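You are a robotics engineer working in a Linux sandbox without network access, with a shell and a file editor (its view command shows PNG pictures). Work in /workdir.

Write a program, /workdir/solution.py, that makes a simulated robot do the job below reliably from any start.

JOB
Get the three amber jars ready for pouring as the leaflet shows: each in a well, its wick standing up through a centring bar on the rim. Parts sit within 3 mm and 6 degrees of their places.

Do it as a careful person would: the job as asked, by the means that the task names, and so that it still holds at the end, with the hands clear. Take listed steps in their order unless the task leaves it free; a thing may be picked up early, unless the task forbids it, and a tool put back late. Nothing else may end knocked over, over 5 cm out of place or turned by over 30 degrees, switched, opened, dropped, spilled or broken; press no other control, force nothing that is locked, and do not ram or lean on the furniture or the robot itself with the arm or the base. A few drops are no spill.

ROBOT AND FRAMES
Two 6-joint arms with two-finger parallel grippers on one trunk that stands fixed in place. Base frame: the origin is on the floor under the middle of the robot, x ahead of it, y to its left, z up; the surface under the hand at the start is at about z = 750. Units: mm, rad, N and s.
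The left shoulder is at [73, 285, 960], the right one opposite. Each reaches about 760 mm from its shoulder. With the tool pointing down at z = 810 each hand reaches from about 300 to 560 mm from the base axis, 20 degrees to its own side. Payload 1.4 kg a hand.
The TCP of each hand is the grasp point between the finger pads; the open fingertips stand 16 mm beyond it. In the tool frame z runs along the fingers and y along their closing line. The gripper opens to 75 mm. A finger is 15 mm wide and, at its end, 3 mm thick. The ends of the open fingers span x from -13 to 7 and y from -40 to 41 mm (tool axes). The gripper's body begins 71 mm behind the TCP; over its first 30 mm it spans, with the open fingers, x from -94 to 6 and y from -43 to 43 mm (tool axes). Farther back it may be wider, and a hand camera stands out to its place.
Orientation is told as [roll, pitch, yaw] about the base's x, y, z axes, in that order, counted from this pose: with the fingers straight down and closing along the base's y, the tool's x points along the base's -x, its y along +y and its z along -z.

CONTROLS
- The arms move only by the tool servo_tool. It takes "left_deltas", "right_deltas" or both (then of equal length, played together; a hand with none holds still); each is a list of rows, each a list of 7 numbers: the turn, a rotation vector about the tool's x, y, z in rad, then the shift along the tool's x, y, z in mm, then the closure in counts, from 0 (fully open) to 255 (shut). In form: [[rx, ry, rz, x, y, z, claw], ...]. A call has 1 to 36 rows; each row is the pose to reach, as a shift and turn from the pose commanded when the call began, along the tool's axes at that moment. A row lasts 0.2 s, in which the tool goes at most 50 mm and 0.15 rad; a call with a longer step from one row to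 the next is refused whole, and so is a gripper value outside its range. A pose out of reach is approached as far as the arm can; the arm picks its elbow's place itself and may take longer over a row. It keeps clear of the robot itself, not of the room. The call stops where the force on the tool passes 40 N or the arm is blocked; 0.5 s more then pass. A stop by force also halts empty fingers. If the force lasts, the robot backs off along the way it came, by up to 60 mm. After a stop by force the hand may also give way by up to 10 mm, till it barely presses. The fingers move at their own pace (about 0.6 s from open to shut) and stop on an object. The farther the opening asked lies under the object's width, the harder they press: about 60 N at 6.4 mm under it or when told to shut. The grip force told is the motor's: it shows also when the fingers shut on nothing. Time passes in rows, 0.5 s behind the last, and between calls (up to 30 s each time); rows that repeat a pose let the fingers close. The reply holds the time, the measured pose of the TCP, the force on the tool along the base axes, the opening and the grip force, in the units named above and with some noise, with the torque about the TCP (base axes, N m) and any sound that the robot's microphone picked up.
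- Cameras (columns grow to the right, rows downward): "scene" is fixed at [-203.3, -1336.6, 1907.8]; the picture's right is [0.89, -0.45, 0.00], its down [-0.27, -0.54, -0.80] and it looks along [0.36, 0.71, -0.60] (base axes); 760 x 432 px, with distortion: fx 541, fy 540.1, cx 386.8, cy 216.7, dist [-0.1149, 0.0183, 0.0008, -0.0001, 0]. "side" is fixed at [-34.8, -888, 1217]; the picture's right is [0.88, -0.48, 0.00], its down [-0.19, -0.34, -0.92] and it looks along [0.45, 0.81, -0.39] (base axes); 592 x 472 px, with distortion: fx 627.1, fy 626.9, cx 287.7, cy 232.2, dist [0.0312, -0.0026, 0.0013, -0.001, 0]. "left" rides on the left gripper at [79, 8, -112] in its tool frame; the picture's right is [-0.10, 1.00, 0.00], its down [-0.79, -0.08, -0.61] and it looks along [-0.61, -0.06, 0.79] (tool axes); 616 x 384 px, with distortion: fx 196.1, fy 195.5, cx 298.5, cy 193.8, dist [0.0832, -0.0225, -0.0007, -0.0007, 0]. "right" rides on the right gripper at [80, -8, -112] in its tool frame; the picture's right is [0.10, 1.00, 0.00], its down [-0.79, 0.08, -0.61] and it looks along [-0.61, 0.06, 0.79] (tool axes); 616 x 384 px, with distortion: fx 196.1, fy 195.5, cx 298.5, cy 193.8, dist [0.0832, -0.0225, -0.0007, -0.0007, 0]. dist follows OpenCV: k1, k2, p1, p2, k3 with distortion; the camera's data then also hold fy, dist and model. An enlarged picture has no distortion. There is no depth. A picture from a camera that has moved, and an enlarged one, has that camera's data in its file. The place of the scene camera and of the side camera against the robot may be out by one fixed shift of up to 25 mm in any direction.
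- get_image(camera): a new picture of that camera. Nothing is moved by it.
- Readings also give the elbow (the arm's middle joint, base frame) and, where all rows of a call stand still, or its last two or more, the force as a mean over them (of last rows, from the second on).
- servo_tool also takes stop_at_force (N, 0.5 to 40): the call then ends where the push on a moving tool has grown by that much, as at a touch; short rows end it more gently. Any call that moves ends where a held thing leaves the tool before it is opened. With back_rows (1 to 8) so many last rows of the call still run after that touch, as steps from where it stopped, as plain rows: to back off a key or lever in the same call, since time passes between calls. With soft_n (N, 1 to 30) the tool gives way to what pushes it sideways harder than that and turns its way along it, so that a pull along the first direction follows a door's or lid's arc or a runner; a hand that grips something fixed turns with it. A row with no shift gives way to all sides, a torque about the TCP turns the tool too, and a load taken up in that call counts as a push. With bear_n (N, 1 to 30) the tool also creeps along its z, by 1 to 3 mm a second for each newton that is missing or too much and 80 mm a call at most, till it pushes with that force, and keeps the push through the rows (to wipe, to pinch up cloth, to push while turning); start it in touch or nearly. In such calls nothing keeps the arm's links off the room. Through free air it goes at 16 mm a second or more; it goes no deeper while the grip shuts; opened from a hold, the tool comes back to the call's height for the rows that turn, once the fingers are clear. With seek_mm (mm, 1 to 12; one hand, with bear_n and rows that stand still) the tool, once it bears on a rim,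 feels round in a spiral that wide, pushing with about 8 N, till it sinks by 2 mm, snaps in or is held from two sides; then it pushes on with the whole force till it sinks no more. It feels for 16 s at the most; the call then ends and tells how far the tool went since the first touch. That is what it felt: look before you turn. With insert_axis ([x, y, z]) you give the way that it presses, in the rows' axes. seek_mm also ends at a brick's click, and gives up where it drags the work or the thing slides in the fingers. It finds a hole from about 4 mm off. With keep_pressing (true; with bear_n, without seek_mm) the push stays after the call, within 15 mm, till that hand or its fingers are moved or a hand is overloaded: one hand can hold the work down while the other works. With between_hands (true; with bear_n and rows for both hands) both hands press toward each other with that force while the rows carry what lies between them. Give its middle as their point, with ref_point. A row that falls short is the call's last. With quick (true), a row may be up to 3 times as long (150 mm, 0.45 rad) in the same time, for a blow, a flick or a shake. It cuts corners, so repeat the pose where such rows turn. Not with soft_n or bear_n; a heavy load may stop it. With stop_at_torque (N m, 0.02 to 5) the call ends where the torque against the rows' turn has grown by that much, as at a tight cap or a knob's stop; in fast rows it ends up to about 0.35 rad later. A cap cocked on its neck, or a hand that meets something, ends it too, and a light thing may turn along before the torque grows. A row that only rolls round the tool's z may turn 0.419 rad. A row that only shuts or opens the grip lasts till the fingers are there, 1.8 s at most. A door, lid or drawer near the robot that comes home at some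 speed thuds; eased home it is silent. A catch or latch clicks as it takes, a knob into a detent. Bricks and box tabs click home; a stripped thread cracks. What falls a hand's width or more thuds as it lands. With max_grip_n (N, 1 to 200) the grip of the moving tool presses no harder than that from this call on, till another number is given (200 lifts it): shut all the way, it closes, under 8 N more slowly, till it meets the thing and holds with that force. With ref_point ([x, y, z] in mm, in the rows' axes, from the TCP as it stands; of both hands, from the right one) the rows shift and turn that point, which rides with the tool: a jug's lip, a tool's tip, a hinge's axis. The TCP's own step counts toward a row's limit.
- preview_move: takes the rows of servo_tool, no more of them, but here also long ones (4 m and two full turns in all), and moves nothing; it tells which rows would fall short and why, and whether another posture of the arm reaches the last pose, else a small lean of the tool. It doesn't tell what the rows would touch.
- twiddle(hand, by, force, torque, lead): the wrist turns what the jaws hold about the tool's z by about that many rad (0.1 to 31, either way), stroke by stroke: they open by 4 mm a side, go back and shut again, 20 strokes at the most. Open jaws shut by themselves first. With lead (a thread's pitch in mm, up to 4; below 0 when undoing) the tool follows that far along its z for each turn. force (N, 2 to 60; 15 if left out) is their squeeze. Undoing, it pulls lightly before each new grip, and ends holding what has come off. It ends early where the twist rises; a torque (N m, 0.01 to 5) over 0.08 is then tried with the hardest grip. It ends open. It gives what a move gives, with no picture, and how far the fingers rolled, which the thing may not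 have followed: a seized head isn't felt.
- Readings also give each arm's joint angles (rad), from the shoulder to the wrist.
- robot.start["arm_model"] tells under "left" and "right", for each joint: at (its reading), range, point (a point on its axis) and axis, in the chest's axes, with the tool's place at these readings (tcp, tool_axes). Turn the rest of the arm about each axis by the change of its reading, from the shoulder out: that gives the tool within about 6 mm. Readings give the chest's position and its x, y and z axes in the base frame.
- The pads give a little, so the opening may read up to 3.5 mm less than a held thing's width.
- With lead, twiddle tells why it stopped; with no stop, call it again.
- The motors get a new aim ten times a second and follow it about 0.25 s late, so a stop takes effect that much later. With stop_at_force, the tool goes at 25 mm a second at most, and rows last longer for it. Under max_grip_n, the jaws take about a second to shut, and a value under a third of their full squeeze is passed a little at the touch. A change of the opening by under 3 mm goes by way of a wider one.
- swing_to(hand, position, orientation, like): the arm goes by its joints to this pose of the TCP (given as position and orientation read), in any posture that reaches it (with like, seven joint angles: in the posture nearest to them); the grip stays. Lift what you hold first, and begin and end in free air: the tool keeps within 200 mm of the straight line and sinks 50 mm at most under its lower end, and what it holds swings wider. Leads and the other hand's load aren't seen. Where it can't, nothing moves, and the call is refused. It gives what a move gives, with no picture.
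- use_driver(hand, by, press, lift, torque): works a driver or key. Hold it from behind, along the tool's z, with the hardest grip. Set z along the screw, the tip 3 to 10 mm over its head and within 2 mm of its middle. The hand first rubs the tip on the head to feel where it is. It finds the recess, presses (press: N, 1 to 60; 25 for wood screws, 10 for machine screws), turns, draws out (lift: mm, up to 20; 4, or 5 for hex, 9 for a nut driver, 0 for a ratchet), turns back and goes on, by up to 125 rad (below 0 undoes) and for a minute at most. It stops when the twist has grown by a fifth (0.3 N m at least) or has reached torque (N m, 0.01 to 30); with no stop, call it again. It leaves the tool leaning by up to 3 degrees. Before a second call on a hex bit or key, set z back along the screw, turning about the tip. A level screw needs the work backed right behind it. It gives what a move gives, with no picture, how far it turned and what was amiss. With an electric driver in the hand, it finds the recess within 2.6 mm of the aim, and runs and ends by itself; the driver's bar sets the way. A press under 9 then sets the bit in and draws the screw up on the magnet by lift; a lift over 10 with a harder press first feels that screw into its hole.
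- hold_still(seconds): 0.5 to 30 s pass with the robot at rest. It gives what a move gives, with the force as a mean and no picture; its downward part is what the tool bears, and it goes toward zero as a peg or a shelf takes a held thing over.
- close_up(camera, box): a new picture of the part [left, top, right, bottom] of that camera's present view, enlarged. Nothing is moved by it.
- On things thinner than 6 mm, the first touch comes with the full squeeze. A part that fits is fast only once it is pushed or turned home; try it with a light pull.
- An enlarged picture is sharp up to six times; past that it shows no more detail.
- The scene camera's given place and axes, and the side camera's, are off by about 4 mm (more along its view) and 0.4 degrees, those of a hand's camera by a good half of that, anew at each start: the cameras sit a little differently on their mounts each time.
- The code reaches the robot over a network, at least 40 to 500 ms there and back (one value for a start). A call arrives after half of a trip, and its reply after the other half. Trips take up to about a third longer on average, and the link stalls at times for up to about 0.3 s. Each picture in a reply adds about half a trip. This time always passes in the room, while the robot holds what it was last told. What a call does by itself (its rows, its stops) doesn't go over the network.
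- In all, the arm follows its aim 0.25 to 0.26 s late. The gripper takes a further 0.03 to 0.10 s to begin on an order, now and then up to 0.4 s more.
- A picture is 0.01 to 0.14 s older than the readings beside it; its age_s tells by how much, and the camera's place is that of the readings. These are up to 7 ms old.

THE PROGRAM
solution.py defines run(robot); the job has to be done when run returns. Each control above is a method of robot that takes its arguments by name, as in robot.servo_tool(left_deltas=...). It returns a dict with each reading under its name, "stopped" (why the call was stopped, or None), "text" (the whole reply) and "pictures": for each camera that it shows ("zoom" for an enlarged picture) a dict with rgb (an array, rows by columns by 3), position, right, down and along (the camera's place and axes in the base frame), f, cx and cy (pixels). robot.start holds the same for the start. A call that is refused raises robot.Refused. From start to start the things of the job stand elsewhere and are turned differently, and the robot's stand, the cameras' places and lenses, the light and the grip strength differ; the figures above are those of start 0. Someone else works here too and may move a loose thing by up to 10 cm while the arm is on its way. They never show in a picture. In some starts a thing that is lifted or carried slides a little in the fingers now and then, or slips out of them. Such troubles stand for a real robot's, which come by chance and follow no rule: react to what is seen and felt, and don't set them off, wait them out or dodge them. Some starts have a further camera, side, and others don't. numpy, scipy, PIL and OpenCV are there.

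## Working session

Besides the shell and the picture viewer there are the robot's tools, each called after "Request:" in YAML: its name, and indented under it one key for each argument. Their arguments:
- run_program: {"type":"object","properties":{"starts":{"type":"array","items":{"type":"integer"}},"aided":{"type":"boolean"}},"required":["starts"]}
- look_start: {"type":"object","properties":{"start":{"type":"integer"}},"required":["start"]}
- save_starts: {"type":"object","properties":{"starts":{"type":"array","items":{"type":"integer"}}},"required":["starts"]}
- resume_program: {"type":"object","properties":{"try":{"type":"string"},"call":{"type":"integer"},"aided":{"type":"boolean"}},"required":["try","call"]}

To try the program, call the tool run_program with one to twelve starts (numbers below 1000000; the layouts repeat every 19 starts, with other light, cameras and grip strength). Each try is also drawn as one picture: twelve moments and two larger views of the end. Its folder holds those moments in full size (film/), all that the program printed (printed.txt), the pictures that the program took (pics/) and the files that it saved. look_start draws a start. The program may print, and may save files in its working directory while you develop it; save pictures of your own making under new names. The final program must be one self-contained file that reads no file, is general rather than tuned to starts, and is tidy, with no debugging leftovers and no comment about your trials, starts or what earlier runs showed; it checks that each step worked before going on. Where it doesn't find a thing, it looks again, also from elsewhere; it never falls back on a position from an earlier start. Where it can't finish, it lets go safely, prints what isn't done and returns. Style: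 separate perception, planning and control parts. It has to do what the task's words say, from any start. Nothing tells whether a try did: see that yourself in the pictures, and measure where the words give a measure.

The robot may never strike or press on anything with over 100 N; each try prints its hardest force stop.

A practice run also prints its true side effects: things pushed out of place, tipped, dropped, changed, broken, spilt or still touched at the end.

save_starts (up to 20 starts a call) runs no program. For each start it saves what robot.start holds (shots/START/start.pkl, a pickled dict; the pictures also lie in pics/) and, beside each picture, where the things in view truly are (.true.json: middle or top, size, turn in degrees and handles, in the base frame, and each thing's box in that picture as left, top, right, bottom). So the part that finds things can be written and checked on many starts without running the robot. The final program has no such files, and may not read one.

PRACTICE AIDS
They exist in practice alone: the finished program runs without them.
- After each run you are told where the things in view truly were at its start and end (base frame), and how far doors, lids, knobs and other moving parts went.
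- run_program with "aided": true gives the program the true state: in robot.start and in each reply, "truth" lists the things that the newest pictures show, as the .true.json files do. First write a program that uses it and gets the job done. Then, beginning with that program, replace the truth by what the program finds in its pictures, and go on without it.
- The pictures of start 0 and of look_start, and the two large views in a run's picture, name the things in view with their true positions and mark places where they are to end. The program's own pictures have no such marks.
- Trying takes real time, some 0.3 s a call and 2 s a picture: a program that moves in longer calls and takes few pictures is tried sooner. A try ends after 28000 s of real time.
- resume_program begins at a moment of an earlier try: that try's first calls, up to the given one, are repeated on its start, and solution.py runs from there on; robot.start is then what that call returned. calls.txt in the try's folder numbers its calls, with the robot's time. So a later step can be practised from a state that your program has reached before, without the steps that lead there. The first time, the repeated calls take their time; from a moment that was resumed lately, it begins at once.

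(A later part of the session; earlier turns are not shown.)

```bash
cd /workdir && cat src/g_planner.py src/h_arm.py
```

```text
# ======================================================================================
# Planning: hands, grasps and routes
# ======================================================================================

Grip = namedtuple("Grip", "height width opening force")
Hold = namedtuple("Hold", "point pad opening cost")
Pick = namedtuple("Pick", "cost side grasp hold")
Obstacle = namedtuple("Obstacle", "shape pose")

GRIPS = {JAR: Grip(41.0, 52.0, 75.0, 35.0),
         WICK: Grip(70.0, 2.5, 30.0, 60.0),
         BAR: Grip(19.0, 22.0, 44.0, 200.0)}
PAD, FINGERTIP = shift(-3.0, 0.0, 3.0), shift(0.5, 0.0, 12.5)
MAKESHIFTS = {JAR: [Hold(shift(z=35), FINGERTIP, 64.0, 5.0)],
              WICK: [Hold(shift(z=62), FINGERTIP, 16.0, 5.0),
                     Hold(shift(z=38), FINGERTIP, 16.0, 7.0)],
              BAR: [Hold(shift(x, 0, 7), FINGERTIP, 32.0, 5 + abs(x) / 10) for x in (0, -22, 22)]}
WIDEST_OPENING, IN_MOUTH = 75.0, 28.0
IMPOSSIBLE = 1000.0
PARKING = {"left": (-5, 240, 240, 0), "right": (-22, 240, 240, 0)}
OUTLOOKS = [(35, 260, 250, 12), (30, 390, 240, 25), (-3, 390, 240, 25)]


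def posture(hand, inward, reach, height, lean):
    """Joint angles that hold a hand out from its shoulder; the angles given are in degrees."""
    kinematics = hand.kinematics
    return kinematics.inverse(shift(*kinematics.base[:2], TABLE_Z + height)
                              @ turn("z", kinematics.sign * inward * DEG) @ shift(x=reach)
                              @ turn("y", -lean * DEG) @ FINGERS_DOWN)


class Room:
    """Measures how near an arm, taken as a set of balls (x, y, z, radius), comes to anything."""

    FINGER = np.array([[4, 1.5, 15, 1.5], [-2, 1.5, 15, 1.5], [3, 2.5, 3, 3], [-11, 2.5, 3, 3],
                       [2, 4, -11, 4], [-12, 4, -11, 4], [-24, 4, -11, 4], [-1, 8, -28, 7],
                       [-18, 8, -28, 8], [-36, 8, -28, 8], [-5, 12, -48, 12], [-32, 12, -48, 12],
                       [-58, 12, -48, 12], [-84, 12, -62, 12]])
    BODY = np.array([[x, y, -82, 20] for x in (-10, -44, -78) for y in (-35, 0, 35)]
                    + [[-44, 0, -115, 32], [-44, 0, -155, 34], [40, 0, -130, 10],
                       [88, -6, -123, 17], [88, 6, -123, 17]])
    WRIST = np.array([[0, 0, 0, 45], [-68, 0, 74, 40]])
    FOREARM = np.array([[0, 0, z, 45] for z in (0, 85, 170)])
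    TRUNK = (320.0, 800.0, 910.0)
    OWN_SPACE = (400.0, 480.0)
    BACKDROP_LEAN = 18 * DEG
    EMPTY_HEIGHT, BERTH = 125.0, 20.0

    def __init__(self, world, side, foreseen=()):
        self.world, self.hand = world, world.hands[side]
        self.things = [thing for thing in world.things if thing.chain()[-1].status != HELD]
        self.things += foreseen
        other = next(hand for hand in world.hands.values() if hand is not self.hand)
        centres, radii = self.balls(other, posture(other, *PARKING[other.side]), WIDEST_OPENING)
        self.other_arm = centres[radii > 15], radii[radii > 15] + 25
        self.past_table = self._past_table()

    def _past_table(self):
        """How far each cell lies beyond the open table, where the leaflet and the walls are."""
        floor = np.dstack([GRID, np.full(GRID.shape[:2], TABLE_Z)])
        free = (self.world.bare_table | (self.world.distance(floor, self.things) < 25)
                | np.all(np.abs(GRID) < self.OWN_SPACE, axis=-1))
        free = cv2.morphologyEx(free.astype(np.uint8), cv2.MORPH_CLOSE, disc(45))
        return CELL * (cv2.distanceTransform(1 - free, cv2.DIST_L2, 5)
                       - cv2.distanceTransform(free, cv2.DIST_L2, 5))

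    def balls(self, hand, joints, opening):
        finger = self.FINGER + [0, opening / 2, 0, 0]
        groups = self.FOREARM, self.WRIST, np.vstack([finger, finger * [1, -1, 1, 1], self.BODY])
        centres = [carry(link, group[:, :3]) for link, group in zip(hand.links_at(joints), groups)]
        return np.concatenate(centres, axis=-2), np.concatenate([group[:, 3] for group in groups])

    def gaps(self, points):
        """Distance from the parts, the table and the robot's own body."""
        centres, radii = self.other_arm
        arm = np.min(np.linalg.norm(points[..., None, :] - centres, axis=-1) - radii, axis=-1)
        return np.min([self.world.distance(points, self.things), points[..., 2] - TABLE_Z + 3,
                       box_distance(points, self.TRUNK), arm], axis=0)

    def backdrop_gaps(self, points):
        """Distance from whatever may rise, leaning back, where no open table was seen."""
        cells = np.clip((points[..., :2] - GRID[0, 0]) / CELL, 0, np.array(GRID.shape[1::-1]) - 1)
        past = self.past_table[cells[..., 1].astype(int), cells[..., 0].astype(int)]
        return (points[..., 2] - TABLE_Z) * np.tan(self.BACKDROP_LEAN) - past

    def strain(self, tools, opening, rise):
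        """The cost of coming straight down to each of some tool poses."""
        joints = np.array([self.hand.joints_for(shift(z=z) @ tools) for z in (0, rise / 3, rise)])
        margin = self.hand.kinematics.margin(joints).min(axis=0)
        reached = margin > 0.03
        cost = np.full(margin.shape, IMPOSSIBLE)
        joints = joints[:, reached]
        centres, radii = self.balls(self.hand, joints, opening)
        wanted = np.minimum(2 + 0.6 * radii, 15)
        crowding = np.max(wanted / np.maximum(self.gaps(centres) - radii, 0.1), axis=0)
        backdrop = np.min(self.backdrop_gaps(centres) - radii, axis=(0, 2))
        cost[reached] = (np.linalg.norm(crowding, 4, axis=1) + 6 * ramp(backdrop, 30, -40) ** 2
                         + IMPOSSIBLE * (crowding.max(axis=1) > 2) + 0.06 / margin[reached]
                         + (joints[0, :, 4] - np.pi / 2) ** 2 + 0.4 * joints[0, :, 5] ** 2)
        for dead_end in self.hand.dead_ends:
            cost[reached] += 6 * ramp(np.linalg.norm(joints[-1] - dead_end, axis=1), 0.7, 0.1)
        return cost

    def route(self, target, load):
        """Joint waypoints to a target that pass over everything, but no higher than needed."""
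        tools = self.hand.links_at(np.linspace(self.hand.joints, target, 40))[2]
        heights = tools[:, 2, 3]
        lowest = heights[[0, -1]].min() if load else max(TABLE_Z + self.EMPTY_HEIGHT, heights.min())
        levels = lowest + np.arange(0, 200, 8.0)
        paths = self.hand.joints_for(shift(z=levels[:, None] - heights) @ tools)
        paths = np.clip(paths, Kinematics.LOWEST, Kinematics.HIGHEST)
        centres, radii = self.balls(self.hand, paths, self.hand.opening)
        gaps = np.minimum(self.gaps(centres), self.backdrop_gaps(centres) + 30) - radii
        if load:
            outline = carry(self.hand.links_at(paths)[2] @ load.local, load.shape.hull())
            gaps = np.dstack([gaps, self.gaps(outline)])
        costs = levels[:, None] + 40 * np.maximum(self.BERTH - gaps.min(axis=2), 0)
        needed = levels[costs.argmin(axis=0)]
        ramps = needed - 1.5 * np.maximum(apart(tools[:, None], tools) - 15, 0)
        chosen = np.searchsorted(levels, ramps.max(axis=1) - 1)
        return [*paths[chosen, np.arange(len(tools))][::3], target]


class Planner:
    """Chooses what goes where, by which hand and with which grasp."""

    # With the tool far off its axis, a part cannot be stood up, only laid down in a better way.
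    LEANS = np.r_[-135:-70:15, -65:66:5, 75:136:15] * DEG
    LEAN_COSTS = np.where(np.abs(LEANS) < 70 * DEG, 2 * (LEANS - 17 * DEG) ** 2,
                          9 + 3 * (np.abs(LEANS) - 90 * DEG) ** 2)
    SKEWS = np.array([0, 15, -15, 30, -30, 45, -45]) * DEG
    PICK_RISE, PLACE_RISE, BRUSH = 50.0, 80.0, 3.0
    DETOUR = 10.0
    PARALLAX = 24 * DEG

    def __init__(self, world, foreseen=()):
        self.world = world
        self.rooms = {side: Room(world, side, foreseen) for side in SIDES}

    def later(self):
        """A planner for the time when the jars and their wicks stand in the plate."""
        return Planner(self.world, [Obstacle(shape, seat.pose @ shift(z=z))
                                    for seat in self.world.seats(JAR)
                                    for shape, z in ((JAR, 0), (WICK, JAR.FLOOR))])

    def grasps(self, shape, point, pad):
        """Tool poses in a shape's frame that put a pad on a point, for each spin and lean."""
        return shape.spins()[:, None] @ point @ turn("y", -self.LEANS) @ FINGERS_DOWN @ invert(pad)

    def holds(self, shape, pose):
        """The usual ways to take a part. A bar that is taken askew swings square."""
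        point, opening = shift(z=GRIPS[shape].height), GRIPS[shape].opening
        if shape is BAR and pose[2, 3] > TABLE_Z + JAR.HEIGHT / 2:
            return [Hold(point, PAD, IN_MOUTH, 0.0)]
        return [Hold(point @ turn("z", skew), PAD, opening + 25 * abs(skew), 2.5 * abs(skew))
                for skew in (self.SKEWS if shape is BAR else [0.0])]

    def picks(self, shape, pose):
        """The best way to take a part, for each hand and lean; fingertips may brush the table."""
        best = {side: [Pick(IMPOSSIBLE, side, None, None)] * len(self.LEANS) for side in SIDES}
        for hold in self.holds(shape, pose) + MAKESHIFTS[shape]:
            if hold.cost - 2 > min(pick.cost for row in best.values() for pick in row):
                break
            grasps = self.grasps(shape, hold.point, hold.pad)
            tools = shift(z=self.BRUSH * (hold.pad is FINGERTIP)) @ pose @ grasps
            for side, room in self.rooms.items():
                costs = room.strain(tools, hold.opening, self.PICK_RISE)
                costs += self.LEAN_COSTS + hold.cost
                for lean, spin in enumerate(costs.argmin(axis=0)):
                    if costs[spin, lean] < best[side][lean].cost:
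                        best[side][lean] = Pick(costs[spin, lean], side, grasps[spin, lean], hold)
        return [pick for row in best.values() for pick in row]

    def best_pick(self, thing):
        return min(self.picks(thing.shape, thing.pose), key=lambda pick: pick.cost)

    def hemmed_in(self, thing):
        """Whether a thing will be much harder to take once the plate is full."""
        return self.later().best_pick(thing).cost > self.best_pick(thing).cost + 2.5

    def place_costs(self, shape, goal):
        """The cost of setting a part down at a goal, for each hand and lean."""
        tools = goal @ self.grasps(shape, shift(z=GRIPS[shape].height), PAD)
        opening = GRIPS[shape].width + 4
        return np.concatenate([room.strain(tools, opening, self.PLACE_RISE).min(axis=0)
                               for room in self.rooms.values()])

    def assign(self, things, seats):
        """The next thing to move, its seat and the Pick; None if none is in reach."""
        picks = [self.picks(thing.shape, thing.pose) for thing in things]
        places = np.minimum([self.place_costs(things[0].shape, seat.pose) for seat in seats],
                            self.DETOUR)
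        costs = np.array([[pick.cost for pick in row] for row in picks])[:, None] + places
        pairs = zip(*linear_sum_assignment(costs.min(axis=2)))
        thing, seat = min(pairs, key=lambda pair: costs[pair].min())
        pick = picks[thing][costs[thing, seat].argmin()]
        return (things[thing], seats[seat], pick) if pick.cost < IMPOSSIBLE else None

    def place(self, thing, goal):
        """The best spin of a goal for a held thing, or None if the hand cannot get it there."""
        spins = thing.shape.spins()
        costs = self.rooms[thing.parent.side].strain(goal @ spins @ invert(thing.local),
                                                     GRIPS[thing.shape].width + 4, self.PLACE_RISE)
        return spins[costs.argmin()] if costs.min() < IMPOSSIBLE else None

    def stopover(self, thing, goal):
        """A pose on the free table for a held thing, from which it can be taken on to its goal."""
        spots, costs = self._spots(thing, [np.eye(4)])
        if not np.any(costs < IMPOSSIBLE):
            spots, costs = self._spots(thing, [thing.shape.on_side(sense) for sense in (1, -1)])
        if not np.any(costs < IMPOSSIBLE):
            return None
        costs += apart(spots, goal) / 200
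        best_here = (costs == costs.min(axis=1, keepdims=True)) & (costs < costs.min() + 0.5)
        choices = (best_here | (costs == costs.min(axis=0))) & (costs < IMPOSSIBLE)
        planner = self.later() if thing.shape is BAR else self
        onward = np.minimum(planner.place_costs(thing.shape, goal), self.DETOUR)
        totals, order = [], np.argsort(costs[choices])
        for spot, cost in zip(spots[choices][order], costs[choices][order]):
            picks = planner.picks(thing.shape, spot)
            totals.append(cost + np.min([pick.cost for pick in picks] + onward))
            if totals[-1] < self.DETOUR:
                break
        return spots[choices][order[np.argmin(totals)]]

    def _spots(self, thing, rests):
        """Poses for a held thing by place and attitude, and the cost of setting it down so."""
        room = self.rooms[thing.parent.side]
        bare = cv2.erode(self.world.bare_table.astype(np.uint8), disc(50))[::13, ::13] > 0
        places = shift(*GRID[::13, ::13][bare].T, TABLE_Z)
        places = places[self.world.distance(places[:, :3, 3], room.things) > 55]
        spots = places[:, None] @ np.vstack([turn("z", np.arange(0, 360, 20) * DEG) @ rest
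                                             for rest in rests])
        return spots, room.strain(shift(z=self.BRUSH) @ spots @ invert(thing.local),
                                  WIDEST_OPENING, self.PLACE_RISE)

    def vantages(self, side, point, distance):
        """Postures that show a point from up to four well separated directions, the best first."""
        yaws, leans, banks = (np.ravel(grid) * DEG
                              for grid in np.mgrid[-120:121:15, -20:61:10, -20:21:20])
        tools = (shift(*point) @ turn("z", yaws) @ turn("y", -leans) @ turn("x", banks)
                 @ shift(z=distance) @ FINGERS_DOWN)
        sights = unit((tools @ Hand.MOUNTS[side])[:, :3, 3] - point)
        costs = self.rooms[side].strain(tools, WIDEST_OPENING, 0.0) + 2 * (leans ** 2 + banks ** 2)
        postures = []
        while len(postures) < 4 and costs.min() < self.DETOUR:
            postures.append(self.world.hands[side].joints_for(tools[costs.argmin()]))
            costs[sights @ sights[costs.argmin()] > np.cos(self.PARALLAX)] = IMPOSSIBLE
        return postures
# ======================================================================================
# Control: one arm with its gripper and camera
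# ======================================================================================


class Trouble(Exception):
    """A step has not worked out."""


class DeadEnd(Trouble):
    """A step has not worked out in this posture of the arm."""


class Arm:
    """Drives a soft arm, whose joints stick until the command leads them by their drag."""

    DRAG = np.array([4.7, 3.0, 8.8, 7.5, 6.8, 6.0]) * 1e-3
    SHOULDER = np.eye(6)[1]
    SHOULDER_DRAG_PER_MM, SHOULDER_HEAD_START = 2.45e-5, 0.006
    STIFFNESS = np.array([80.0, 80.0, 80.0, 10.0, 10.0, 10.0]) * 1e3
    UNBALANCED_WEIGHT = 0.25
    MOST_LAG = 20.0
    ROCKING = np.repeat(np.linspace(1.4, 0.4, 10) * (-1) ** np.arange(1, 11), 2)
    MOST_ROWS = 36

    def __init__(self, robot, world, side):
        self.robot, self.world, self.side = robot, world, side
        self.hand = world.hands[side]
        self.forward = self.hand.kinematics.forward
        self.command = self.hand.joints
        self.command_known = False
        self.claw = 0.0

    @property
    def load(self):
        return next((thing for thing in self.world.known() if thing.parent is self.hand), None)

    def swing(self, joints):
        """Goes through free air to an absolute pose, which makes the command known."""
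        tool = self.forward(joints)
        angles = Rotation.from_matrix((tool @ FINGERS_DOWN)[:3, :3]).as_euler("xyz")
        reply = self.robot.swing_to(hand=self.side, position=tool[:3, 3].tolist(),
                                    orientation=angles.tolist(),
                                    like=np.insert(joints, 2, 0.0).tolist())
        self.command_known = True
        self._take_in(reply, joints)

    def travel(self, waypoints):
        """Passes through joint waypoints, more slowly with a load."""
        corners = np.array([self.hand.joints, *waypoints])
        fine = np.vstack([*np.linspace(corners[:-1], corners[1:], 6, False, axis=1), corners[-1:]])
        self._follow(self._paced(fine, 14.0 if self.load else 24.0))

    def slide(self, tool, pace=6.0):
        """Moves the true tool in a straight line; pace is the most mm in a row."""
        self._follow(self._paced(self._line(tool), pace))

    def lift(self, height, pace=6.0):
        """Rises straight up; the shoulder goes first, lest the tool scrape along."""
        top = shift(z=height) @ self.hand.links_at(self.hand.joints)[2]
        path = np.vstack([[self.hand.joints] * 2, self._paced(self._line(top), pace)])
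        self._follow(path - self.SHOULDER_HEAD_START * self.SHOULDER)

    def settle(self, tool, tolerance):
        """Moves there and rocks the command ever less, which leaves the joints on their marks."""
        trim = np.zeros(6)
        for _ in range(4):
            path = self._paced(self._line(tool), 12.0)
            self._follow(path + trim, self.ROCKING)
            if apart(self.hand.pose, tool) < tolerance:
                break
            trim += 0.4 * (path[-1] - self.hand.joints)

    def open(self, opening):
        self.claw = float(np.clip(255 * (1 - opening / WIDEST_OPENING), 0, 255))
        if abs(opening - self.hand.opening) > 1.5:
            self._play([self.command] * 2)

    def shut(self, force):
        self.claw = 255.0
        self._play([self.command] * 4, max_grip_n=force)

    def look(self, box=None):
        if box is None:
            picture = self.robot.get_image(camera=self.side)["pictures"][self.side]
        else:
            picture = self.robot.close_up(camera=self.side, box=box)["pictures"]["zoom"]
        return self.world.view(self.side, picture)

    def look_at(self, points):
        """A close-up that takes in some points of the base frame."""
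        lens = self.robot.start["pictures"][self.side]
        whole = np.array(np.shape(lens["rgb"])[1::-1])
        seen = carry(invert(self.hand.camera.pose), points)
        pixels = lens["f"] * seen[:, :2] / np.maximum(seen[:, 2:], 1) + [lens["cx"], lens["cy"]]
        low, high = np.clip([pixels.min(axis=0) - 8, pixels.max(axis=0) + 8], 0, whole)
        size = whole * np.clip(np.max((high - low) / whole), 0.36, 0.6)
        corner = np.clip((low + high - size) / 2, 0, whole - size)
        return self.look([int(value) for value in (*corner, *(corner + size))])

    def _line(self, tool):
        start = self.hand.links_at(self.hand.joints)[2]
        step = to_step(invert(start) @ tool)
        return self.hand.joints_for(start @ [to_pose(part) for part in np.linspace(0, step, 9)])

    def _paced(self, path, pace):
        """One posture on a path for each row, so that the move starts and ends gently."""
        tools = self.forward(path)
        steps = np.array([to_step(step) for step in invert(tools[:-1]) @ tools[1:]])
        lengths = np.max(np.linalg.norm(steps.reshape(-1, 2, 3), axis=2) * [1, 200], axis=1)
        covered = np.r_[0, np.cumsum(lengths + 1e-6)]
        time = np.linspace(0, 1, 2 + int(1.25 * covered[-1] / pace))[1:]
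        marks = covered[-1] * (time + 3 * time ** 2 - 2 * time ** 3) / 2
        return np.transpose([np.interp(marks, covered, angles) for angles in path.T])

    def _sag(self, joints):
        """How far each joint yields to the weight at the tool."""
        heights = self.forward(joints + np.vstack([np.zeros(6), 1e-4 * np.eye(6)]))[:, 2, 3]
        weight = self.UNBALANCED_WEIGHT + (self.load.shape.weight if self.load else 0.0)
        return weight * (heights[0] - heights[1:]) / 1e-4 / self.STIFFNESS

    def _drag(self, joints):
        reach = apart(self.forward(joints), shift(*self.hand.kinematics.base))
        return self.DRAG + self.SHOULDER_DRAG_PER_MM * reach * self.SHOULDER

    def _follow(self, path, rocking=()):
        """Runs the command ahead of a path by the drag of each joint that has to move."""
        commands, sense, turning_point = [], np.zeros(6), self.hand.joints
        drag = self._drag(path[-1])
        for joints in path:
            way = joints - turning_point
            moving = (np.abs(way) > 0.001) | (sense * way > 0)
            sense = np.where(moving, np.sign(way), sense)
            turning_point = np.where(moving, joints, turning_point)
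            commands.append(joints + sense * drag)
        commands += commands[-1:] * 2 + [path[-1] + k * drag for k in (*rocking, 0)]
        easing = np.linspace(self.command, commands[0], 2 + int(self._lag() / 20))[1:-1]
        self._play([*easing, *(command - self._sag(command) for command in commands)])
        if self._lag() > self.MOST_LAG:
            raise DeadEnd(f"something holds the {self.side} hand back")

    def _lag(self):
        due, read = self.forward([self.command + self._sag(self.command), self.hand.joints])
        return np.linalg.norm((due - read)[:3, 3])

    def _play(self, commands, **options):
        """Sends commands as rows, in calls that stay short of half a turn."""
        while commands:
            poses = invert(self.forward(self.command)) @ self.forward(commands[:self.MOST_ROWS])
            rows = []
            for step in map(to_step, poses):
                rows.append([*step[3:].tolist(), *step[:3].tolist(), self.claw])
                if np.linalg.norm(step[3:]) > 2.5:
                    break
            reply = self.robot.servo_tool(**{self.side + "_deltas": rows}, **options)
            self._take_in(reply, commands[len(rows) - 1])
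            commands = commands[len(rows):]

    def _take_in(self, reply, command):
        self.hand.feel(reply)
        self.command = command
        if reply["stopped"] or "short by" in reply["text"]:
            self.command, self.command_known = self.hand.joints, False
            raise DeadEnd(f"the {self.side} arm stopped: {reply['stopped'] or 'out of reach'}")
```

```bash
cd /workdir && cat src/i_handler.py src/j_job.py
```

```text
# ======================================================================================
# Control: picking and placing
# ======================================================================================

# Heights over the goal for the look, the aim and the release; the level errors allowed in the aim
# and at the release; the opening that lets go.
Landing = namedtuple("Landing", "hover gate release precision tolerance opening")
LANDINGS = {JAR: Landing(35.0, 19.0, -2.0, 1.4, 3.2, 70.0),
            WICK: Landing(75.0, 7.0, 0.5, 1.0, 1.6, IN_MOUTH),
            BAR: Landing(80.0, 40.0, 1.0, 1.2, 2.0, IN_MOUTH)}


class Handler:
    """Picks and places with one arm, checking each step with its camera and its readings."""

    GRASP_ERROR = np.array([0.7, 0.3, 0.7, 0.5 * DEG, 1.5 * DEG, 0.7 * DEG])
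    SLIP = np.array([4.0, 0.5, 12.0, 1.5 * DEG, 9.0 * DEG, 2.0 * DEG])
    PICK_GATE, SHORT_LIFT, FREE_AIR = 6.0, 22.0, 85.0

    def __init__(self, robot, world, side):
        self.world, self.side = world, side
        self.arm = Arm(robot, world, side)
        self.hand = world.hands[side]
        self.goal = self.hand.joints

    def go(self, joints):
        self.goal = joints
        if np.abs(self.hand.joints - joints).max() > 0.03:
            self.arm.travel(Room(self.world, self.side).route(joints, self.arm.load))

    def scan(self, joints):
        """Looks over the table from a posture, and gives the shot."""
        self.go(joints)
        self.arm.open(WIDEST_OPENING)
        view = self.arm.look()
        self.world.explore(view)
        return self.world.shot(view)

    def examine(self, thing, spot, postures):
        """Looks at a spot from one posture after another, until a lost thing is found."""
        shots = []
        for joints in postures:
            self.scan(joints)
            if thing.status == LOST and thing.shape in self.world.parts:
                view = self.arm.look_at(spot + 0.85 * World.NEARBY * np.array([X, Y, -X, -Y]))
                self.world.watch(view)
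                shots.append(self.world.shot(view))
                if len(shots) >= min(3, len(postures)):
                    self.world.discover(thing, shots, spot)
            if thing.status != LOST:
                return

    def pick(self, thing, pick):
        self.arm.open(pick.hold.opening)
        self.go(self.hand.joints_for(shift(z=Planner.PICK_RISE) @ thing.pose @ pick.grasp))
        self._look_round()
        self._expect(thing, self._watch(thing.corners()))

        def aim():
            return shift(z=self.PICK_GATE) @ thing.pose @ pick.grasp

        self.arm.slide(shift(z=Planner.PICK_RISE / 2) @ aim())
        self.arm.slide(aim())
        self._expect(thing, self._align(aim, thing, 2.0))
        self.arm.slide(thing.pose @ pick.grasp, pace=3.0)
        self.arm.shut(GRIPS[thing.shape].force)
        if not self._holds(thing):
            self.arm.open(pick.hold.opening)
            raise DeadEnd(f"the fingers have missed the {thing.shape.name}")
        holder, grasped = thing.parent, self.hand.pose
        is_raised = thing.pose[2, 3] - self.world.plate.pose[2, 3] > STAND.size[2]
        point = shift(*pick.hold.point[:3, 3])
        thing.hold(self.hand, self._squared(thing, point), point, self.GRASP_ERROR, self.SLIP)
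        self.arm.lift(LANDINGS[thing.shape].hover if is_raised else self.SHORT_LIFT)
        seen = self._check_load(thing, thing.corners())
        if holder is self.world.stand and not seen[holder]:
            self.arm.slide(grasped, pace=3.0)
            self._let_go(thing, Seat(holder, invert(holder.pose) @ grasped @ thing.local))
            raise Trouble("the stand has come up with the wick")

    def place(self, thing, seat, spin):
        """Sets the held thing down in a seat and looks how it has come to rest."""
        landing = LANDINGS[thing.shape]

        def over(height):
            return shift(z=height) @ seat.pose @ spin @ invert(thing.local)

        def gate():
            return shift(*self._wick_offset(thing, seat)) @ over(landing.gate)

        self.go(self.hand.joints_for(over(landing.hover)))
        self._look_round()
        both = np.vstack([thing.corners(), carry(seat.pose, thing.shape.corners())])
        seen = self._check_load(thing, both)
        if seen[thing] is False:
            raise Trouble(f"the {thing.shape.name} has shifted in the fingers")
        self._check_seat(seat, seen)
        self.arm.slide(shift(z=landing.hover - landing.gate - 10) @ gate())
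        for _ in range(3):
            self.arm.settle(gate(), landing.precision)
            self._align(gate, thing, 1.25 * landing.precision)
            self.arm.slide(over(landing.release), pace=3.0)
            self._check_load(thing, thing.corners())
            height = (thing.pose - seat.pose)[2, 3] - max(landing.release, 0)
            if max(apart(thing.pose, seat.pose), height) < landing.tolerance:
                break
        if height > landing.tolerance + 3.5:
            raise Trouble(f"the {thing.shape.name} does not go down into its place")
        self._let_go(thing, seat)

    def put_down(self, thing, spot):
        """Leaves the held thing on the table, even if it touches down early."""
        self.go(self.hand.joints_for(shift(z=Planner.PICK_RISE) @ spot @ invert(thing.local)))
        self._look_round()
        self._check_load(thing, thing.corners())
        with suppress(Trouble):
            self.arm.slide(spot @ invert(thing.local), pace=3.0)
        self._let_go(thing, Seat(None, spot))

    def recover(self, mishap=None):
        """After a mishap, rises into free air and takes up the command of the arm again."""
        thing = self.arm.load
        if thing and not self._holds(thing):
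            thing.lose()
        elif isinstance(mishap, DeadEnd):
            self.hand.dead_ends.append(self.goal)
        floor = thing.corners()[:, 2].min() if thing else self.hand.pose[2, 3] - 40
        rise = TABLE_Z + self.FREE_AIR - floor
        if rise > 5:
            self.arm.lift(rise, pace=10.0)
        if not self.arm.command_known:
            self.arm.swing(self.hand.joints)

    def _let_go(self, thing, seat):
        self.arm.open(LANDINGS[thing.shape].opening)
        seat.receive(thing)
        self.arm.lift(Planner.PICK_RISE)
        self._expect(thing, self._watch(thing.corners()))

    def _look_round(self):
        planned = [(thing, thing.pose) for thing in self.world.known()]
        self.world.explore(self.arm.look())
        for thing, pose in planned:
            if thing.status == LOST or apart(thing.pose, pose) > 20:
                raise Trouble(f"the {thing.shape.name} has been moved")

    @staticmethod
    def _expect(thing, seen):
        if not seen[thing]:
            thing.lose()
            raise Trouble(f"the {thing.shape.name} is not seen where it should be")

    def _check_seat(self, seat, seen):
        """A bar may only come down on a wick that still stands in the middle of its jar."""
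        for wick in self.world.wicks:
            if wick.status == PLACED and wick.parent is seat.parent and seen[wick] is not None:
                self._expect(wick, seen)
                if Seat(wick.parent, shift(z=JAR.FLOOR)).misfit(wick) > 1.2:
                    wick.status = LOOSE
                    raise Trouble("a wick no longer stands in the middle of its jar")

    def _watch(self, points):
        return self.world.watch(self.arm.look_at(points))

    def _align(self, aim, thing, tolerance):
        """Settles on an aim that each new picture refines; tells what the last picture showed."""
        seen = self._watch(thing.corners())
        for leeway in (1.0, 1.3, 1.6):
            if apart(aim(), self.hand.pose) < leeway * tolerance:
                break
            self.arm.settle(aim(), tolerance)
            seen = self._watch(thing.corners())
        return seen

    def _holds(self, thing):
        width = GRIPS[thing.shape].width
        return max(width - 4.0, 0.5) < self.hand.opening < width + 3.0

    def _check_load(self, thing, points):
        if not self._holds(thing):
            raise Trouble(f"the {thing.shape.name} has left the fingers")
        return self._watch(points)

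    def _squared(self, thing, point):
        """A thing's pose in the hand once the fingers have centred it and turned it square."""
        pose = invert(self.hand.pose) @ thing.pose @ point
        axis = unit(pose[:3, 2] * [1, 0, 1])
        pose[:3] = np.c_[np.cross(Y, axis), Y, axis, pose[:3, 3] * [1, 0, 1]]
        return pose @ invert(point)

    def _wick_offset(self, thing, seat):
        """How far from a bar's seat the tip of the wick is that has to pass through the bar."""
        for wick in self.world.wicks if thing.shape is BAR else []:
            if wick.status == PLACED and wick.parent is seat.parent:
                return (wick.pose @ shift(z=WICK.HEIGHT) - seat.pose)[:2, 3]
        return np.zeros(2)
# ======================================================================================
# Control: the job
# ======================================================================================


class Job:
    """Always does the next thing that the state of the table calls for."""

    MOST_STEPS, MOST_PICKS, MOST_LANDINGS = 45, 7, 3
    SEARCH_DISTANCES = (150.0, 120.0, 180.0)

    def __init__(self, robot):
        self.mishaps = (Trouble, robot.Refused)
        self.world = World(robot.start)
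        self.handlers = {side: Handler(robot, self.world, side) for side in SIDES}
        self.active = self.handlers["left"]
        self.picks, self.vain_searches = Counter(), Counter()
        self.landings, self.origin = 0, None
        self.unchecked = set()
        self.surveyed = False

    def run(self):
        last_mishap = None
        for _ in range(self.MOST_STEPS):
            try:
                if last_mishap:
                    self.active.recover(last_mishap)
                last_mishap = None
                if not self._step() and self._inspect():
                    break
            except self.mishaps as mishap:
                print(f"Taking stock again: {mishap}.")
                last_mishap = mishap
        self._finish()

    def _step(self):
        """Moves one part or looks for what is lost; False if nothing more can be done."""
        if not self.surveyed:
            self._survey()
        if self.active.arm.load:
            self._deliver(self.active.arm.load)
            return True
        return self._search(1) or self._move_next() or self._search(len(self.SEARCH_DISTANCES))

    def _move_next(self):
        """Moves the part whose turn it is; False if there is none."""
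        world = self.world
        if world.plate.status == LOST:
            return False
        self._accept_seated()
        planner = Planner(world)
        for bar in world.bars:
            if self._is_in_the_way(bar, planner):
                self._pick(bar, planner.best_pick(bar))
                self._set_aside(bar)
                return True
        for shape in world.parts:
            if shape is BAR and self.unchecked & set(world.wicks):
                self._inspect()
                return True
            seats = self._open_seats(shape)
            loose = [part for part in self._loose(shape) if self.picks[part] < self.MOST_PICKS]
            misplaced = [([part], [seat]) for part, seat in product(loose, seats)
                         if apart(part.pose, seat.pose) < 1.7 * JAR.RADIUS]
            for parts, places in [*misplaced, (loose, seats)]:
                if parts and places and (choice := planner.assign(parts, places)):
                    part, seat, pick = choice
                    self._pick(part, pick)
                    self._deliver(part, seat)
                    return True
        return False

    def _accept_seated(self):
        """Counts parts as placed that sit well; more leniently if they were often redone."""
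        for shape in self.world.parts:
            for part, seat in product(self._loose(shape), self._open_seats(shape)):
                if (part.parent is seat.parent
                        and seat.misfit(part) < min(0.65 + 0.1 * self.picks[part], 0.88)):
                    seat.approve(part)
                    self.unchecked.add(part)

    def _loose(self, shape):
        return [part for part in self.world.known() if part.shape is shape and part.status == LOOSE]

    def _is_filled(self, seat, shape):
        return any(part.status == PLACED and apart(part.pose, seat.pose) < JAR.RADIUS
                   for part in self.world.parts[shape])

    def _open_seats(self, shape):
        return [seat for seat in self.world.seats(shape) if not self._is_filled(seat, shape)
                and (shape is not BAR or self._is_filled(seat, WICK))]

    def _is_in_the_way(self, bar, planner):
        """Whether a bar covers the place of a jar or a wick, or lies where jars will hem it in."""
        if bar not in self.world.known() or self.picks[bar] >= self.MOST_PICKS:
            return False
        axis = np.linspace(0, JAR.HEIGHT * Z, 6)
        if any(self.world.distance(carry(seat.pose, axis), [bar]).min() < JAR.RADIUS
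               for seat in self._open_seats(JAR) + self._open_seats(WICK)):
            return planner.best_pick(bar).cost < IMPOSSIBLE
        return not self.world.seats(WICK) and planner.hemmed_in(bar)

    def _pick(self, part, pick):
        self.picks[part] += 1
        self.landings, self.origin = 0, part.pose
        self._take_turn(pick.side).pick(part, pick)

    def _deliver(self, part, seat=None):
        """Brings a held part to a seat or, if that cannot be done now, to a spot on the table."""
        self.landings += 1
        hopeful = self.landings <= self.MOST_LANDINGS and self.world.plate.status != LOST
        seats = [seat] if seat else self._open_seats(part.shape)
        planner = Planner(self.world)
        for seat in sorted(seats, key=lambda seat: apart(seat.pose, part.pose)):
            if hopeful and (spin := planner.place(part, seat.pose)) is not None:
                self.active.place(part, seat, spin)
                return
        self._set_aside(part, seat)

    def _set_aside(self, part, seat=None):
        """Leaves a held part on the free table or, failing that, where it was taken from."""
        above_plate = self.world.plate.pose @ shift(z=JAR.HEIGHT) @ turn("z", np.pi / 2)
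        spot = Planner(self.world).stopover(part, seat.pose if seat else above_plate)
        self.active.put_down(part, self.origin if spot is None else spot)

    def _take_turn(self, side):
        """Parks the arm that has been working, if it is the other one's turn."""
        if side != self.active.side:
            self._park()
            self.active = self.handlers[side]
        return self.active

    def _park(self):
        self.active.go(posture(self.active.hand, *PARKING[self.active.side]))

    def _survey(self):
        for side in reversed(SIDES):
            self.handlers[side].arm.swing(posture(self.world.hands[side], *PARKING[side]))
        for side, self.active in self.handlers.items():
            arm = self.active.arm
            self.world.calibrate(arm.look([150, 100, 450, 287]))
            for outlook in OUTLOOKS + [PARKING[side]]:
                arm.travel([posture(arm.hand, *outlook)])
                self.world.explore(arm.look())
        self.world.stock_stand()
        self.surveyed = True

    def _search(self, patience):
        """Seeks lost things that were sought less often than that; False if there are none.

        It looks where they were last, then all over the table, then wherever that hints at them.
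        """
        world = self.world
        sought = [thing for thing in world.things
                  if thing.status == LOST and self.vain_searches[thing] < patience]
        self.vain_searches.update(sought)
        for thing in sought:
            self._examine(thing, thing.pose)
        shots = []
        for side in sorted(SIDES, key=lambda side: side != self.active.side):
            for outlook in OUTLOOKS + [PARKING[side]]:
                if any(thing.status == LOST for thing in sought):
                    shots.append(self._take_turn(side).scan(posture(world.hands[side], *outlook)))
        for thing in sought:
            if thing.status == LOST and thing.shape in world.parts:
                for lead in world.leads(thing.shape, shots, thing.pose[:3, 3], 3 * World.NEARBY):
                    self._examine(thing, lead)
            if thing.status != LOST:
                del self.vain_searches[thing]
        return bool(sought)

    def _examine(self, thing, pose):
        """Has the hand with the better view look closely for a thing round a pose."""
        if thing.status == LOST:
            spot = np.r_[pose[:2, 3], TABLE_Z + 10]
            distance = self.SEARCH_DISTANCES[self.vain_searches[thing] - 1]
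            planner = Planner(self.world)
            postures = {side: planner.vantages(side, spot, distance) for side in SIDES}
            side = max(SIDES, key=lambda side: (len(postures[side]), side == self.active.side))
            self._take_turn(side).examine(thing, spot, postures[side])

    def _inspect(self):
        """Measures the placed parts anew from several sides; False if any needs doing again."""
        world, arm = self.world, self.active.arm
        placed = [part for part in world.known() if part.status == PLACED]
        doubted, sightings = placed, Counter()
        for part in placed:
            part.loosen(Seat.PLAY[part.shape] * [0.2, 0.2, 0.1, 0.03, 0.03, 0.15])
        middle = (world.plate.pose @ shift(z=JAR.HEIGHT))[:3, 3]
        for number, joints in enumerate(Planner(world).vantages(arm.side, middle, 110.0)):
            if placed and (doubted or number < 2):
                self.active.go(joints)
                arm.open(WIDEST_OPENING)
                seen = world.watch(arm.look_at(np.vstack([part.corners() for part in placed])))
                sightings.update(link for part in placed if seen[part] for link in part.chain())
                doubted = [part for part in placed if not sightings[part]
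                           or min(seat.misfit(part) for seat in world.seats(part.shape)) > 0.9]
        for part in doubted:
            part.status = LOOSE
            if not sightings[part]:
                part.lose()
        self.unchecked.clear()
        return not doubted

    def _finish(self):
        for _ in range(3):
            try:
                self.active.recover()
                if self.active.arm.load:
                    self._set_aside(self.active.arm.load)
                self._park()
                break
            except self.mishaps as mishap:
                print(f"While clearing the hands: {mishap}.")
        for shape, parts in self.world.parts.items():
            missing = sum(part.status != PLACED for part in parts)
            print(f"Not done: {missing} of the {shape.name}s not in place." if missing
                  else f"All {shape.name}s are in place.")


def run(robot):
    Job(robot).run()
```

```bash
cd /workdir && cat build.py dev/hook.py dev/fault.py dev/snap.py ev.sh ctx.sh; ls dev; ls runs | tail -30
```

```text
import glob,sys
parts=[open(f).read().strip('\n') for f in sorted(glob.glob('/workdir/src/*.py'))]
s='\n\n\n'.join(parts)+'\n'
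open('/workdir/dev/sol.py','w').write(s)
extra=''.join('\n\n'+open('/workdir/dev/'+a+'.py').read() for a in sys.argv[1:])
open('/workdir/solution.py','w').write(s+extra)
# ---- debugging hooks (development only) ----
import pickle,traceback,os,time
np.set_printoptions(suppress=True,linewidth=200,precision=1)
_N={'amber votive jar':JAR,'cooling plate':PLATE,'teal centring bar':BAR,'wick stand':STAND,'waxed votive wick':WICK}
class _D: snaps=[];wall={};txt=[];calls=[];truth=[];t=0;npic=0;im=None;world=None;fits=[];out='.';line=''
def _log(*a):
    _flush();_D.txt.append('%3d %4.0f '%(len(_D.calls),_D.t)+' '.join(str(x) for x in a))
def _flush():
    if _D.line: _D.txt.append('%3d       '%len(_D.calls)+_D.line);_D.line=''
    if _D.im is not None: cv2.imwrite(_D.out+'/ov%03d.jpg'%_D.npic,_D.im[...,::-1],[1,92]);_D.im=None
def _v(a): return '('+','.join('%.1f'%x for x in a)+')'
class _Rec:
    def __init__(s,r): s.r=r;s.start=r.start;s.Refused=r.Refused
    def __getattr__(s,n):
        def f(**k):
            _flush()
            t0=time.time()
            try: r=getattr(s.r,n)(**k);_D.wall[n]=round(_D.wall.get(n,0)+time.time()-t0,1)
            except s.Refused as e: _D.calls.append((n,k,str(e)));_log('REFUSED',n,e);raise
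            q=dict(r)
            if q.get('pictures'): q['pictures']={c:dict(p,rgb=cv2.imencode('.png',np.asarray(p['rgb']))[1]) for c,p in q['pictures'].items()};_D.truth=r.get('truth',[])
            _D.calls.append((n,k,q));_D.t=r.get('t',_D.t)
            ex=[l for l in r['text'].split('\n') if not l.startswith(('t:','left_','right_','chest','left joints','right joints','taken','stops so far','stopped in')) and 'times; it has' not in l]
            if ex or r['stopped']: _log('REPLY',n,r['stopped'],ex)
            return r
        return f
def _name(t): return t.shape.name.split()[-1]+(str([x for x in _D.world.things if x.shape is t.shape].index(t)) if t.shape in(JAR,WICK,BAR) else '')
def _truth(t):
    c=t.corners().mean(0);T=[u for u in _D.truth if _N.get(u['name']) is t.shape and 'centre' in u]
    if not T: return ''
    u=min(T,key=lambda u:np.linalg.norm(c-u['centre']));return 'est%s true%s tilt %s z%s yaw %s'%(_v(c),u['centre'],u.get('tilt'),u.get('foot_top_z'),u.get('yaw'))
def _snap(w,side):
    F=w.belief.frames
    return pickle.dumps(dict(call=len(_D.calls),side=side,cov=w.belief.covariance,bare=np.packbits(w.bare_table),anchored=w.anchored,frames=[dict({k:v for k,v in vars(f).items() if k not in('belief','parent','shape','camera','kinematics')},parent=F.index(f.parent) if getattr(f,'parent',None) else None) for f in F]))
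def _wrap(cls,name):
    def deco(g):
        f=getattr(cls,name);setattr(cls,name,lambda *a,**k:g(f,*a,**k))
    return deco
@_wrap(World,'view')
def _(f,w,side,p):
    _D.snaps.append(_snap(w,side));v=f(w,side,p);_flush();_D.world=w;_D.npic+=1;_D.im=np.clip(v.rgb,0,255).astype(np.uint8);_D.line='  pic%d f%d'%(_D.npic,v.focal);return v
@_wrap(EdgeFitter,'fit')
def _(f,s):
    r=f(s);_D.fits.append((s,r));return r
@_wrap(World,'track')
def _(f,w,v,t):
    _D.fits=[];h=w.hands[v.camera];before=invert(h.pose)@t.pose;r=f(w,v,t);F=[(s,x) for s,x in _D.fits if x]
    if F:
        s,x=max(F,key=lambda a:a[1].support);d=np.linalg.norm((invert(h.pose)@t.pose-before)[:3,3])
        _D.line+=' %s%s:%s'%(_name(t),{True:'',False:'!',None:'?'}[r],'/'.join('%d'%(100*x.support) for _,x in F)+('e%d'%(10*x.exposure) if x.exposure<.7 else ''))+('~%.1f'%d if d>1 else '')
        if _D.im is not None:
            for u in s._contour(x.step)[1]: cv2.circle(_D.im,(round(u[0]),round(u[1])),0,{True:(255,0,255),False:(255,0,0),None:(255,255,0)}[r],-1)
    return r
@_wrap(Arm,'lift')
def _(f,a,z,*x,**k):
    p=a.hand.links_at(a.hand.joints)[2];f(a,z,*x,**k);_log('    lift',round(z),'went',_v((a.hand.pose-p)[:3,3]))
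for _n in('settle','slide'):
    @_wrap(Arm,_n)
    def _(f,a,tool,*x,_n=_n,**k):
        d0=(tool-a.hand.pose)[:3,3];f(a,tool,*x,**k);_log('   ',_n,_v(d0),'miss',_v((a.hand.pose-tool)[:3,3]),'q',(1e3*(a.hand.joints-a.hand.joints_for(tool))).round().astype(int))
@_wrap(Arm,'shut')
def _(f,a,*x): f(a,*x);_log('    shut',a.hand.opening)
@_wrap(Handler,'pick')
def _(f,h,t,p):
    _log('PICK',_name(t),h.side,_v(t.pose[:3,3]),'tilt %.0f'%(tilt(t.pose)/DEG),'cost %.1f lean %.0f'%(p.cost,180-tilt(p.grasp)/DEG),'q',h.hand.joints_for(t.pose@p.grasp),'open %.0f'%p.hold.opening,'TIP' if p.hold.pad is FINGERTIP else '')
    r=f(h,t,p);_log('  held',_v(to_step(p.grasp@t.local)[:3]),_truth(t));return r
@_wrap(Handler,'place')
def _(f,h,t,seat,*a):
    par,loc=seat.parent,seat.local;_log('PLACE',_name(t),'on',_name(par) if par else 'table',_v(loc[:3,3]));r=f(h,t,seat,*a)
    _log('  PLACED',_name(t),'%.2f'%seat.misfit(t),_v(to_step(invert(loc)@t.local)*[1,1,1,57,57,57]),_truth(t));return r
@_wrap(Handler,'put_down')
def _(f,h,t,spot): _log('PUT',_name(t),_v(spot[:3,3]));f(h,t,spot);_log('  PUT DOWN',_truth(t))
@_wrap(Handler,'examine')
def _(f,h,t,spot,P): _log('EXAMINE',_name(t),h.side,_v(spot),len(P));f(h,t,spot,P);_log('  EXAMINED',t.status,'tilt %.0f'%(tilt(t.pose)/DEG),_truth(t))
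@_wrap(World,'_weigh')
def _(f,w,shape,pose,shots):
    s,p=f(w,shape,pose,shots);_D.fits=[]
    if s>.68: _D.line+=' w%d@%d'%(100*s,tilt(p)/DEG)
    return s,p
for _n in('_inspect','_finish'):
    @_wrap(Job,_n)
    def _(f,j,_n=_n):
        _log('JOB',_n,[_name(t) for t in j.world.things if t.status==LOST]);r=f(j);_log('JOB',_n,'->',r,' '.join('%s:%.1f'%(_name(t),min(s.misfit(t) for s in j.world.seats(t.shape))) for t in j.world.things[2:] if _n=='_inspect' and j.world.seats(t.shape)));return r
@_wrap(Trouble,'__init__')
def _(f,e,*a): f(e,*a);_log('TROUBLE',*a)
_run=run
def run(robot):
    t0=time.process_time()
    try: _run(_Rec(robot))
    except BaseException: _log('CRASH',traceback.format_exc());print(traceback.format_exc()[-600:])
    finally:
        _log('END cpu %.0f pictures %d'%(time.process_time()-t0,_D.npic),_D.wall);open(_D.out+'/log.txt','w').write('\n'.join(_D.txt)+'\n')
        if _D.out=='.': pickle.dump((robot.start,_D.calls,_D.snaps),open('log.pkl','wb'))
def print(*a):
    import builtins
    s=' '.join(map(str,a));_log('PRINT',s)
    if not s.startswith(('All','Taking')): builtins.print(s)
# development only: opens the fingers during some carries, to practise the recovery
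_travel=Arm.travel;_F={}
def _faulty(a,wp):
    if not _F:
        rng=_F['rng']=np.random.default_rng(int(np.sum(a.robot.start['pictures']['left']['rgb'])))
        _F['left']={s:rng.integers(3) for s in _KINDS}
    part=a.load
    if not part or part.shape not in _KINDS: return _travel(a,wp)
    _F['left'][part.shape]-=1
    if _F['left'][part.shape]!=-1: return _travel(a,wp)
    c=np.array([a.hand.joints,*wp]);fine=np.vstack([*np.linspace(c[:-1],c[1:],6,False,axis=1),c[-1:]]);P=a._paced(fine,14.)
    n=max(3,int(len(P)*min(1,_F['rng'].uniform(.1,1.05))));P=P[:n]
    if n>30: a._follow(P[:n-25]);P=P[n-25:]
    P=[p-a._sag(p) for p in P];st=list(map(to_step,invert(a.forward(a.command))@a.forward(P)));claw=255*(1-(GRIPS[part.shape].width+8)/75)
    rows=[[*s[3:].tolist(),*s[:3].tolist(),255 if i<len(st)-2 else claw] for i,s in enumerate(st)];a.claw=claw
    try: a._take_in(a.robot.servo_tool(**{a.side+'_deltas':rows}),P[-1])
    except Trouble: pass
    a.robot.get_image(camera='scene');_log('DROPPED',_name(part),_truth(part));a.command,a.command_known=a.hand.joints,False
    raise DeadEnd('test drop')
Arm.travel=_faulty;_KINDS=(JAR,WICK,BAR)
from sol import *
import pickle,glob,sys,time,os
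sys.path.append('/workdir');from mont import mont
np.set_printoptions(suppress=True,linewidth=180,precision=1)
NAMES={'amber votive jar':JAR,'cooling plate':PLATE,'teal centring bar':BAR,'wick stand':STAND,'waxed votive wick':WICK}
class Run:
    def __init__(s,name):
        d='/workdir/runs/'+name;s.start,s.calls,s.snaps=pickle.load(open(d+'/re/log.pkl' if os.path.exists(d+'/re/log.pkl') else d+'/log.pkl','rb'));s.n=len(s.snaps)
    def get(s,i):
        S=pickle.loads(s.snaps[i-1]);w=World(s.start);F=w.belief.frames;w.belief.covariance=S['cov'];w.anchored=S['anchored']
        w.bare_table=np.unpackbits(S['bare'])[:w.bare_table.size].reshape(w.bare_table.shape)>0
        for f,d in zip(F,S['frames']):
            p=d.pop('parent');vars(f).update(d)
            if isinstance(f,Frame): f.parent=None if p is None else F[p]
        r=s.calls[S['call']-1][2];p=list(r['pictures'].values())[0]
        return w,w.view(S['side'],dict(p,rgb=cv2.imdecode(p['rgb'],1))),[t for t in r.get('truth',[]) if t['name'] in NAMES]
def draw(w,v,k=1):
    im=cv2.resize(np.clip(v.rgb,0,255).astype(np.uint8),None,fx=k,fy=k,interpolation=cv2.INTER_CUBIC);cam=w.hands[v.camera].camera.pose
    for t in w.known():
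        P=invert(cam)@t.pose
        for u in (v.project(carry(P,t.shape.edges(invert(P)[:3,3]).points))+.5)*k-.5: cv2.circle(im,(round(u[0]),round(u[1])),k//3,(255,0,255),-1)
    return im
def true_of(t,T):
    c=t.corners().mean(0);T=[u for u in T if NAMES[u['name']] is t.shape]
    return min(T,key=lambda u:np.linalg.norm(c-u['centre'])) if T else None
#!/bin/bash
# events of tries: ev.sh 016
for d in /workdir/runs/$1*; do echo "== $(basename $d)"; grep -E "DROPPED|EXAMINE|TROUBLE|PUT |CRASH|REFUSED|PICK.*(TIP|tilt [1-9][0-9]|cost ([3-9]|[0-9][0-9]))" $d/log.txt | grep -v "test drop\|PUT DOWN" | sed -E 's/ z\[[^]]*\] yaw.*//; s/\.0\b//g; s/ q \[.*\]//; s/DROPPED (\w+) est\([^)]*\)/DROPPED \1/; s/ +/ /g' | cut -c1-${W:-130}; done
#!/bin/bash
# ctx.sh run before after [nth]
f=/workdir/runs/$1/log.txt; n=$(grep -n TROUBLE $f | sed -n "${4:-1}p" | cut -d: -f1); sed -n "$((n-$2)),$((n+$3))p" $f | cut -c1-${W:-170}
armposes.pkl
c1.py
c2.py
c3.py
c4.py
c5.py
c6.py
c7.py
cases.py
collect.py
fallen.py
fault.py
fing.py
fr.py
hook.py
kin.py
kin0.py
mess.py
p1.py
plot.py
poses.pkl
replay.py
show.py
smoke.py
snap.py
sol.py
st.py
survey.py
t1.py
t10.py
t11.py
t12.py
t13.py
t14.py
t15.py
t2.py
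t3.py
t4.py
t5.py
t6.py
t7.py
t8.py
t9.py
x.py
013_start33
013_start34
013_start36
013_start37
014_start0
014_start1
014_start11
014_start2
014_start4
014_start5
014_start7
014_start9
015_start38
015_start39
015_start40
015_start41
015_start42
015_start43
015_start44
015_start45
015_start46
015_start47
015_start48
015_start49
016_start12
016_start14
016_start17
016_start2
016_start5
016_start8
```

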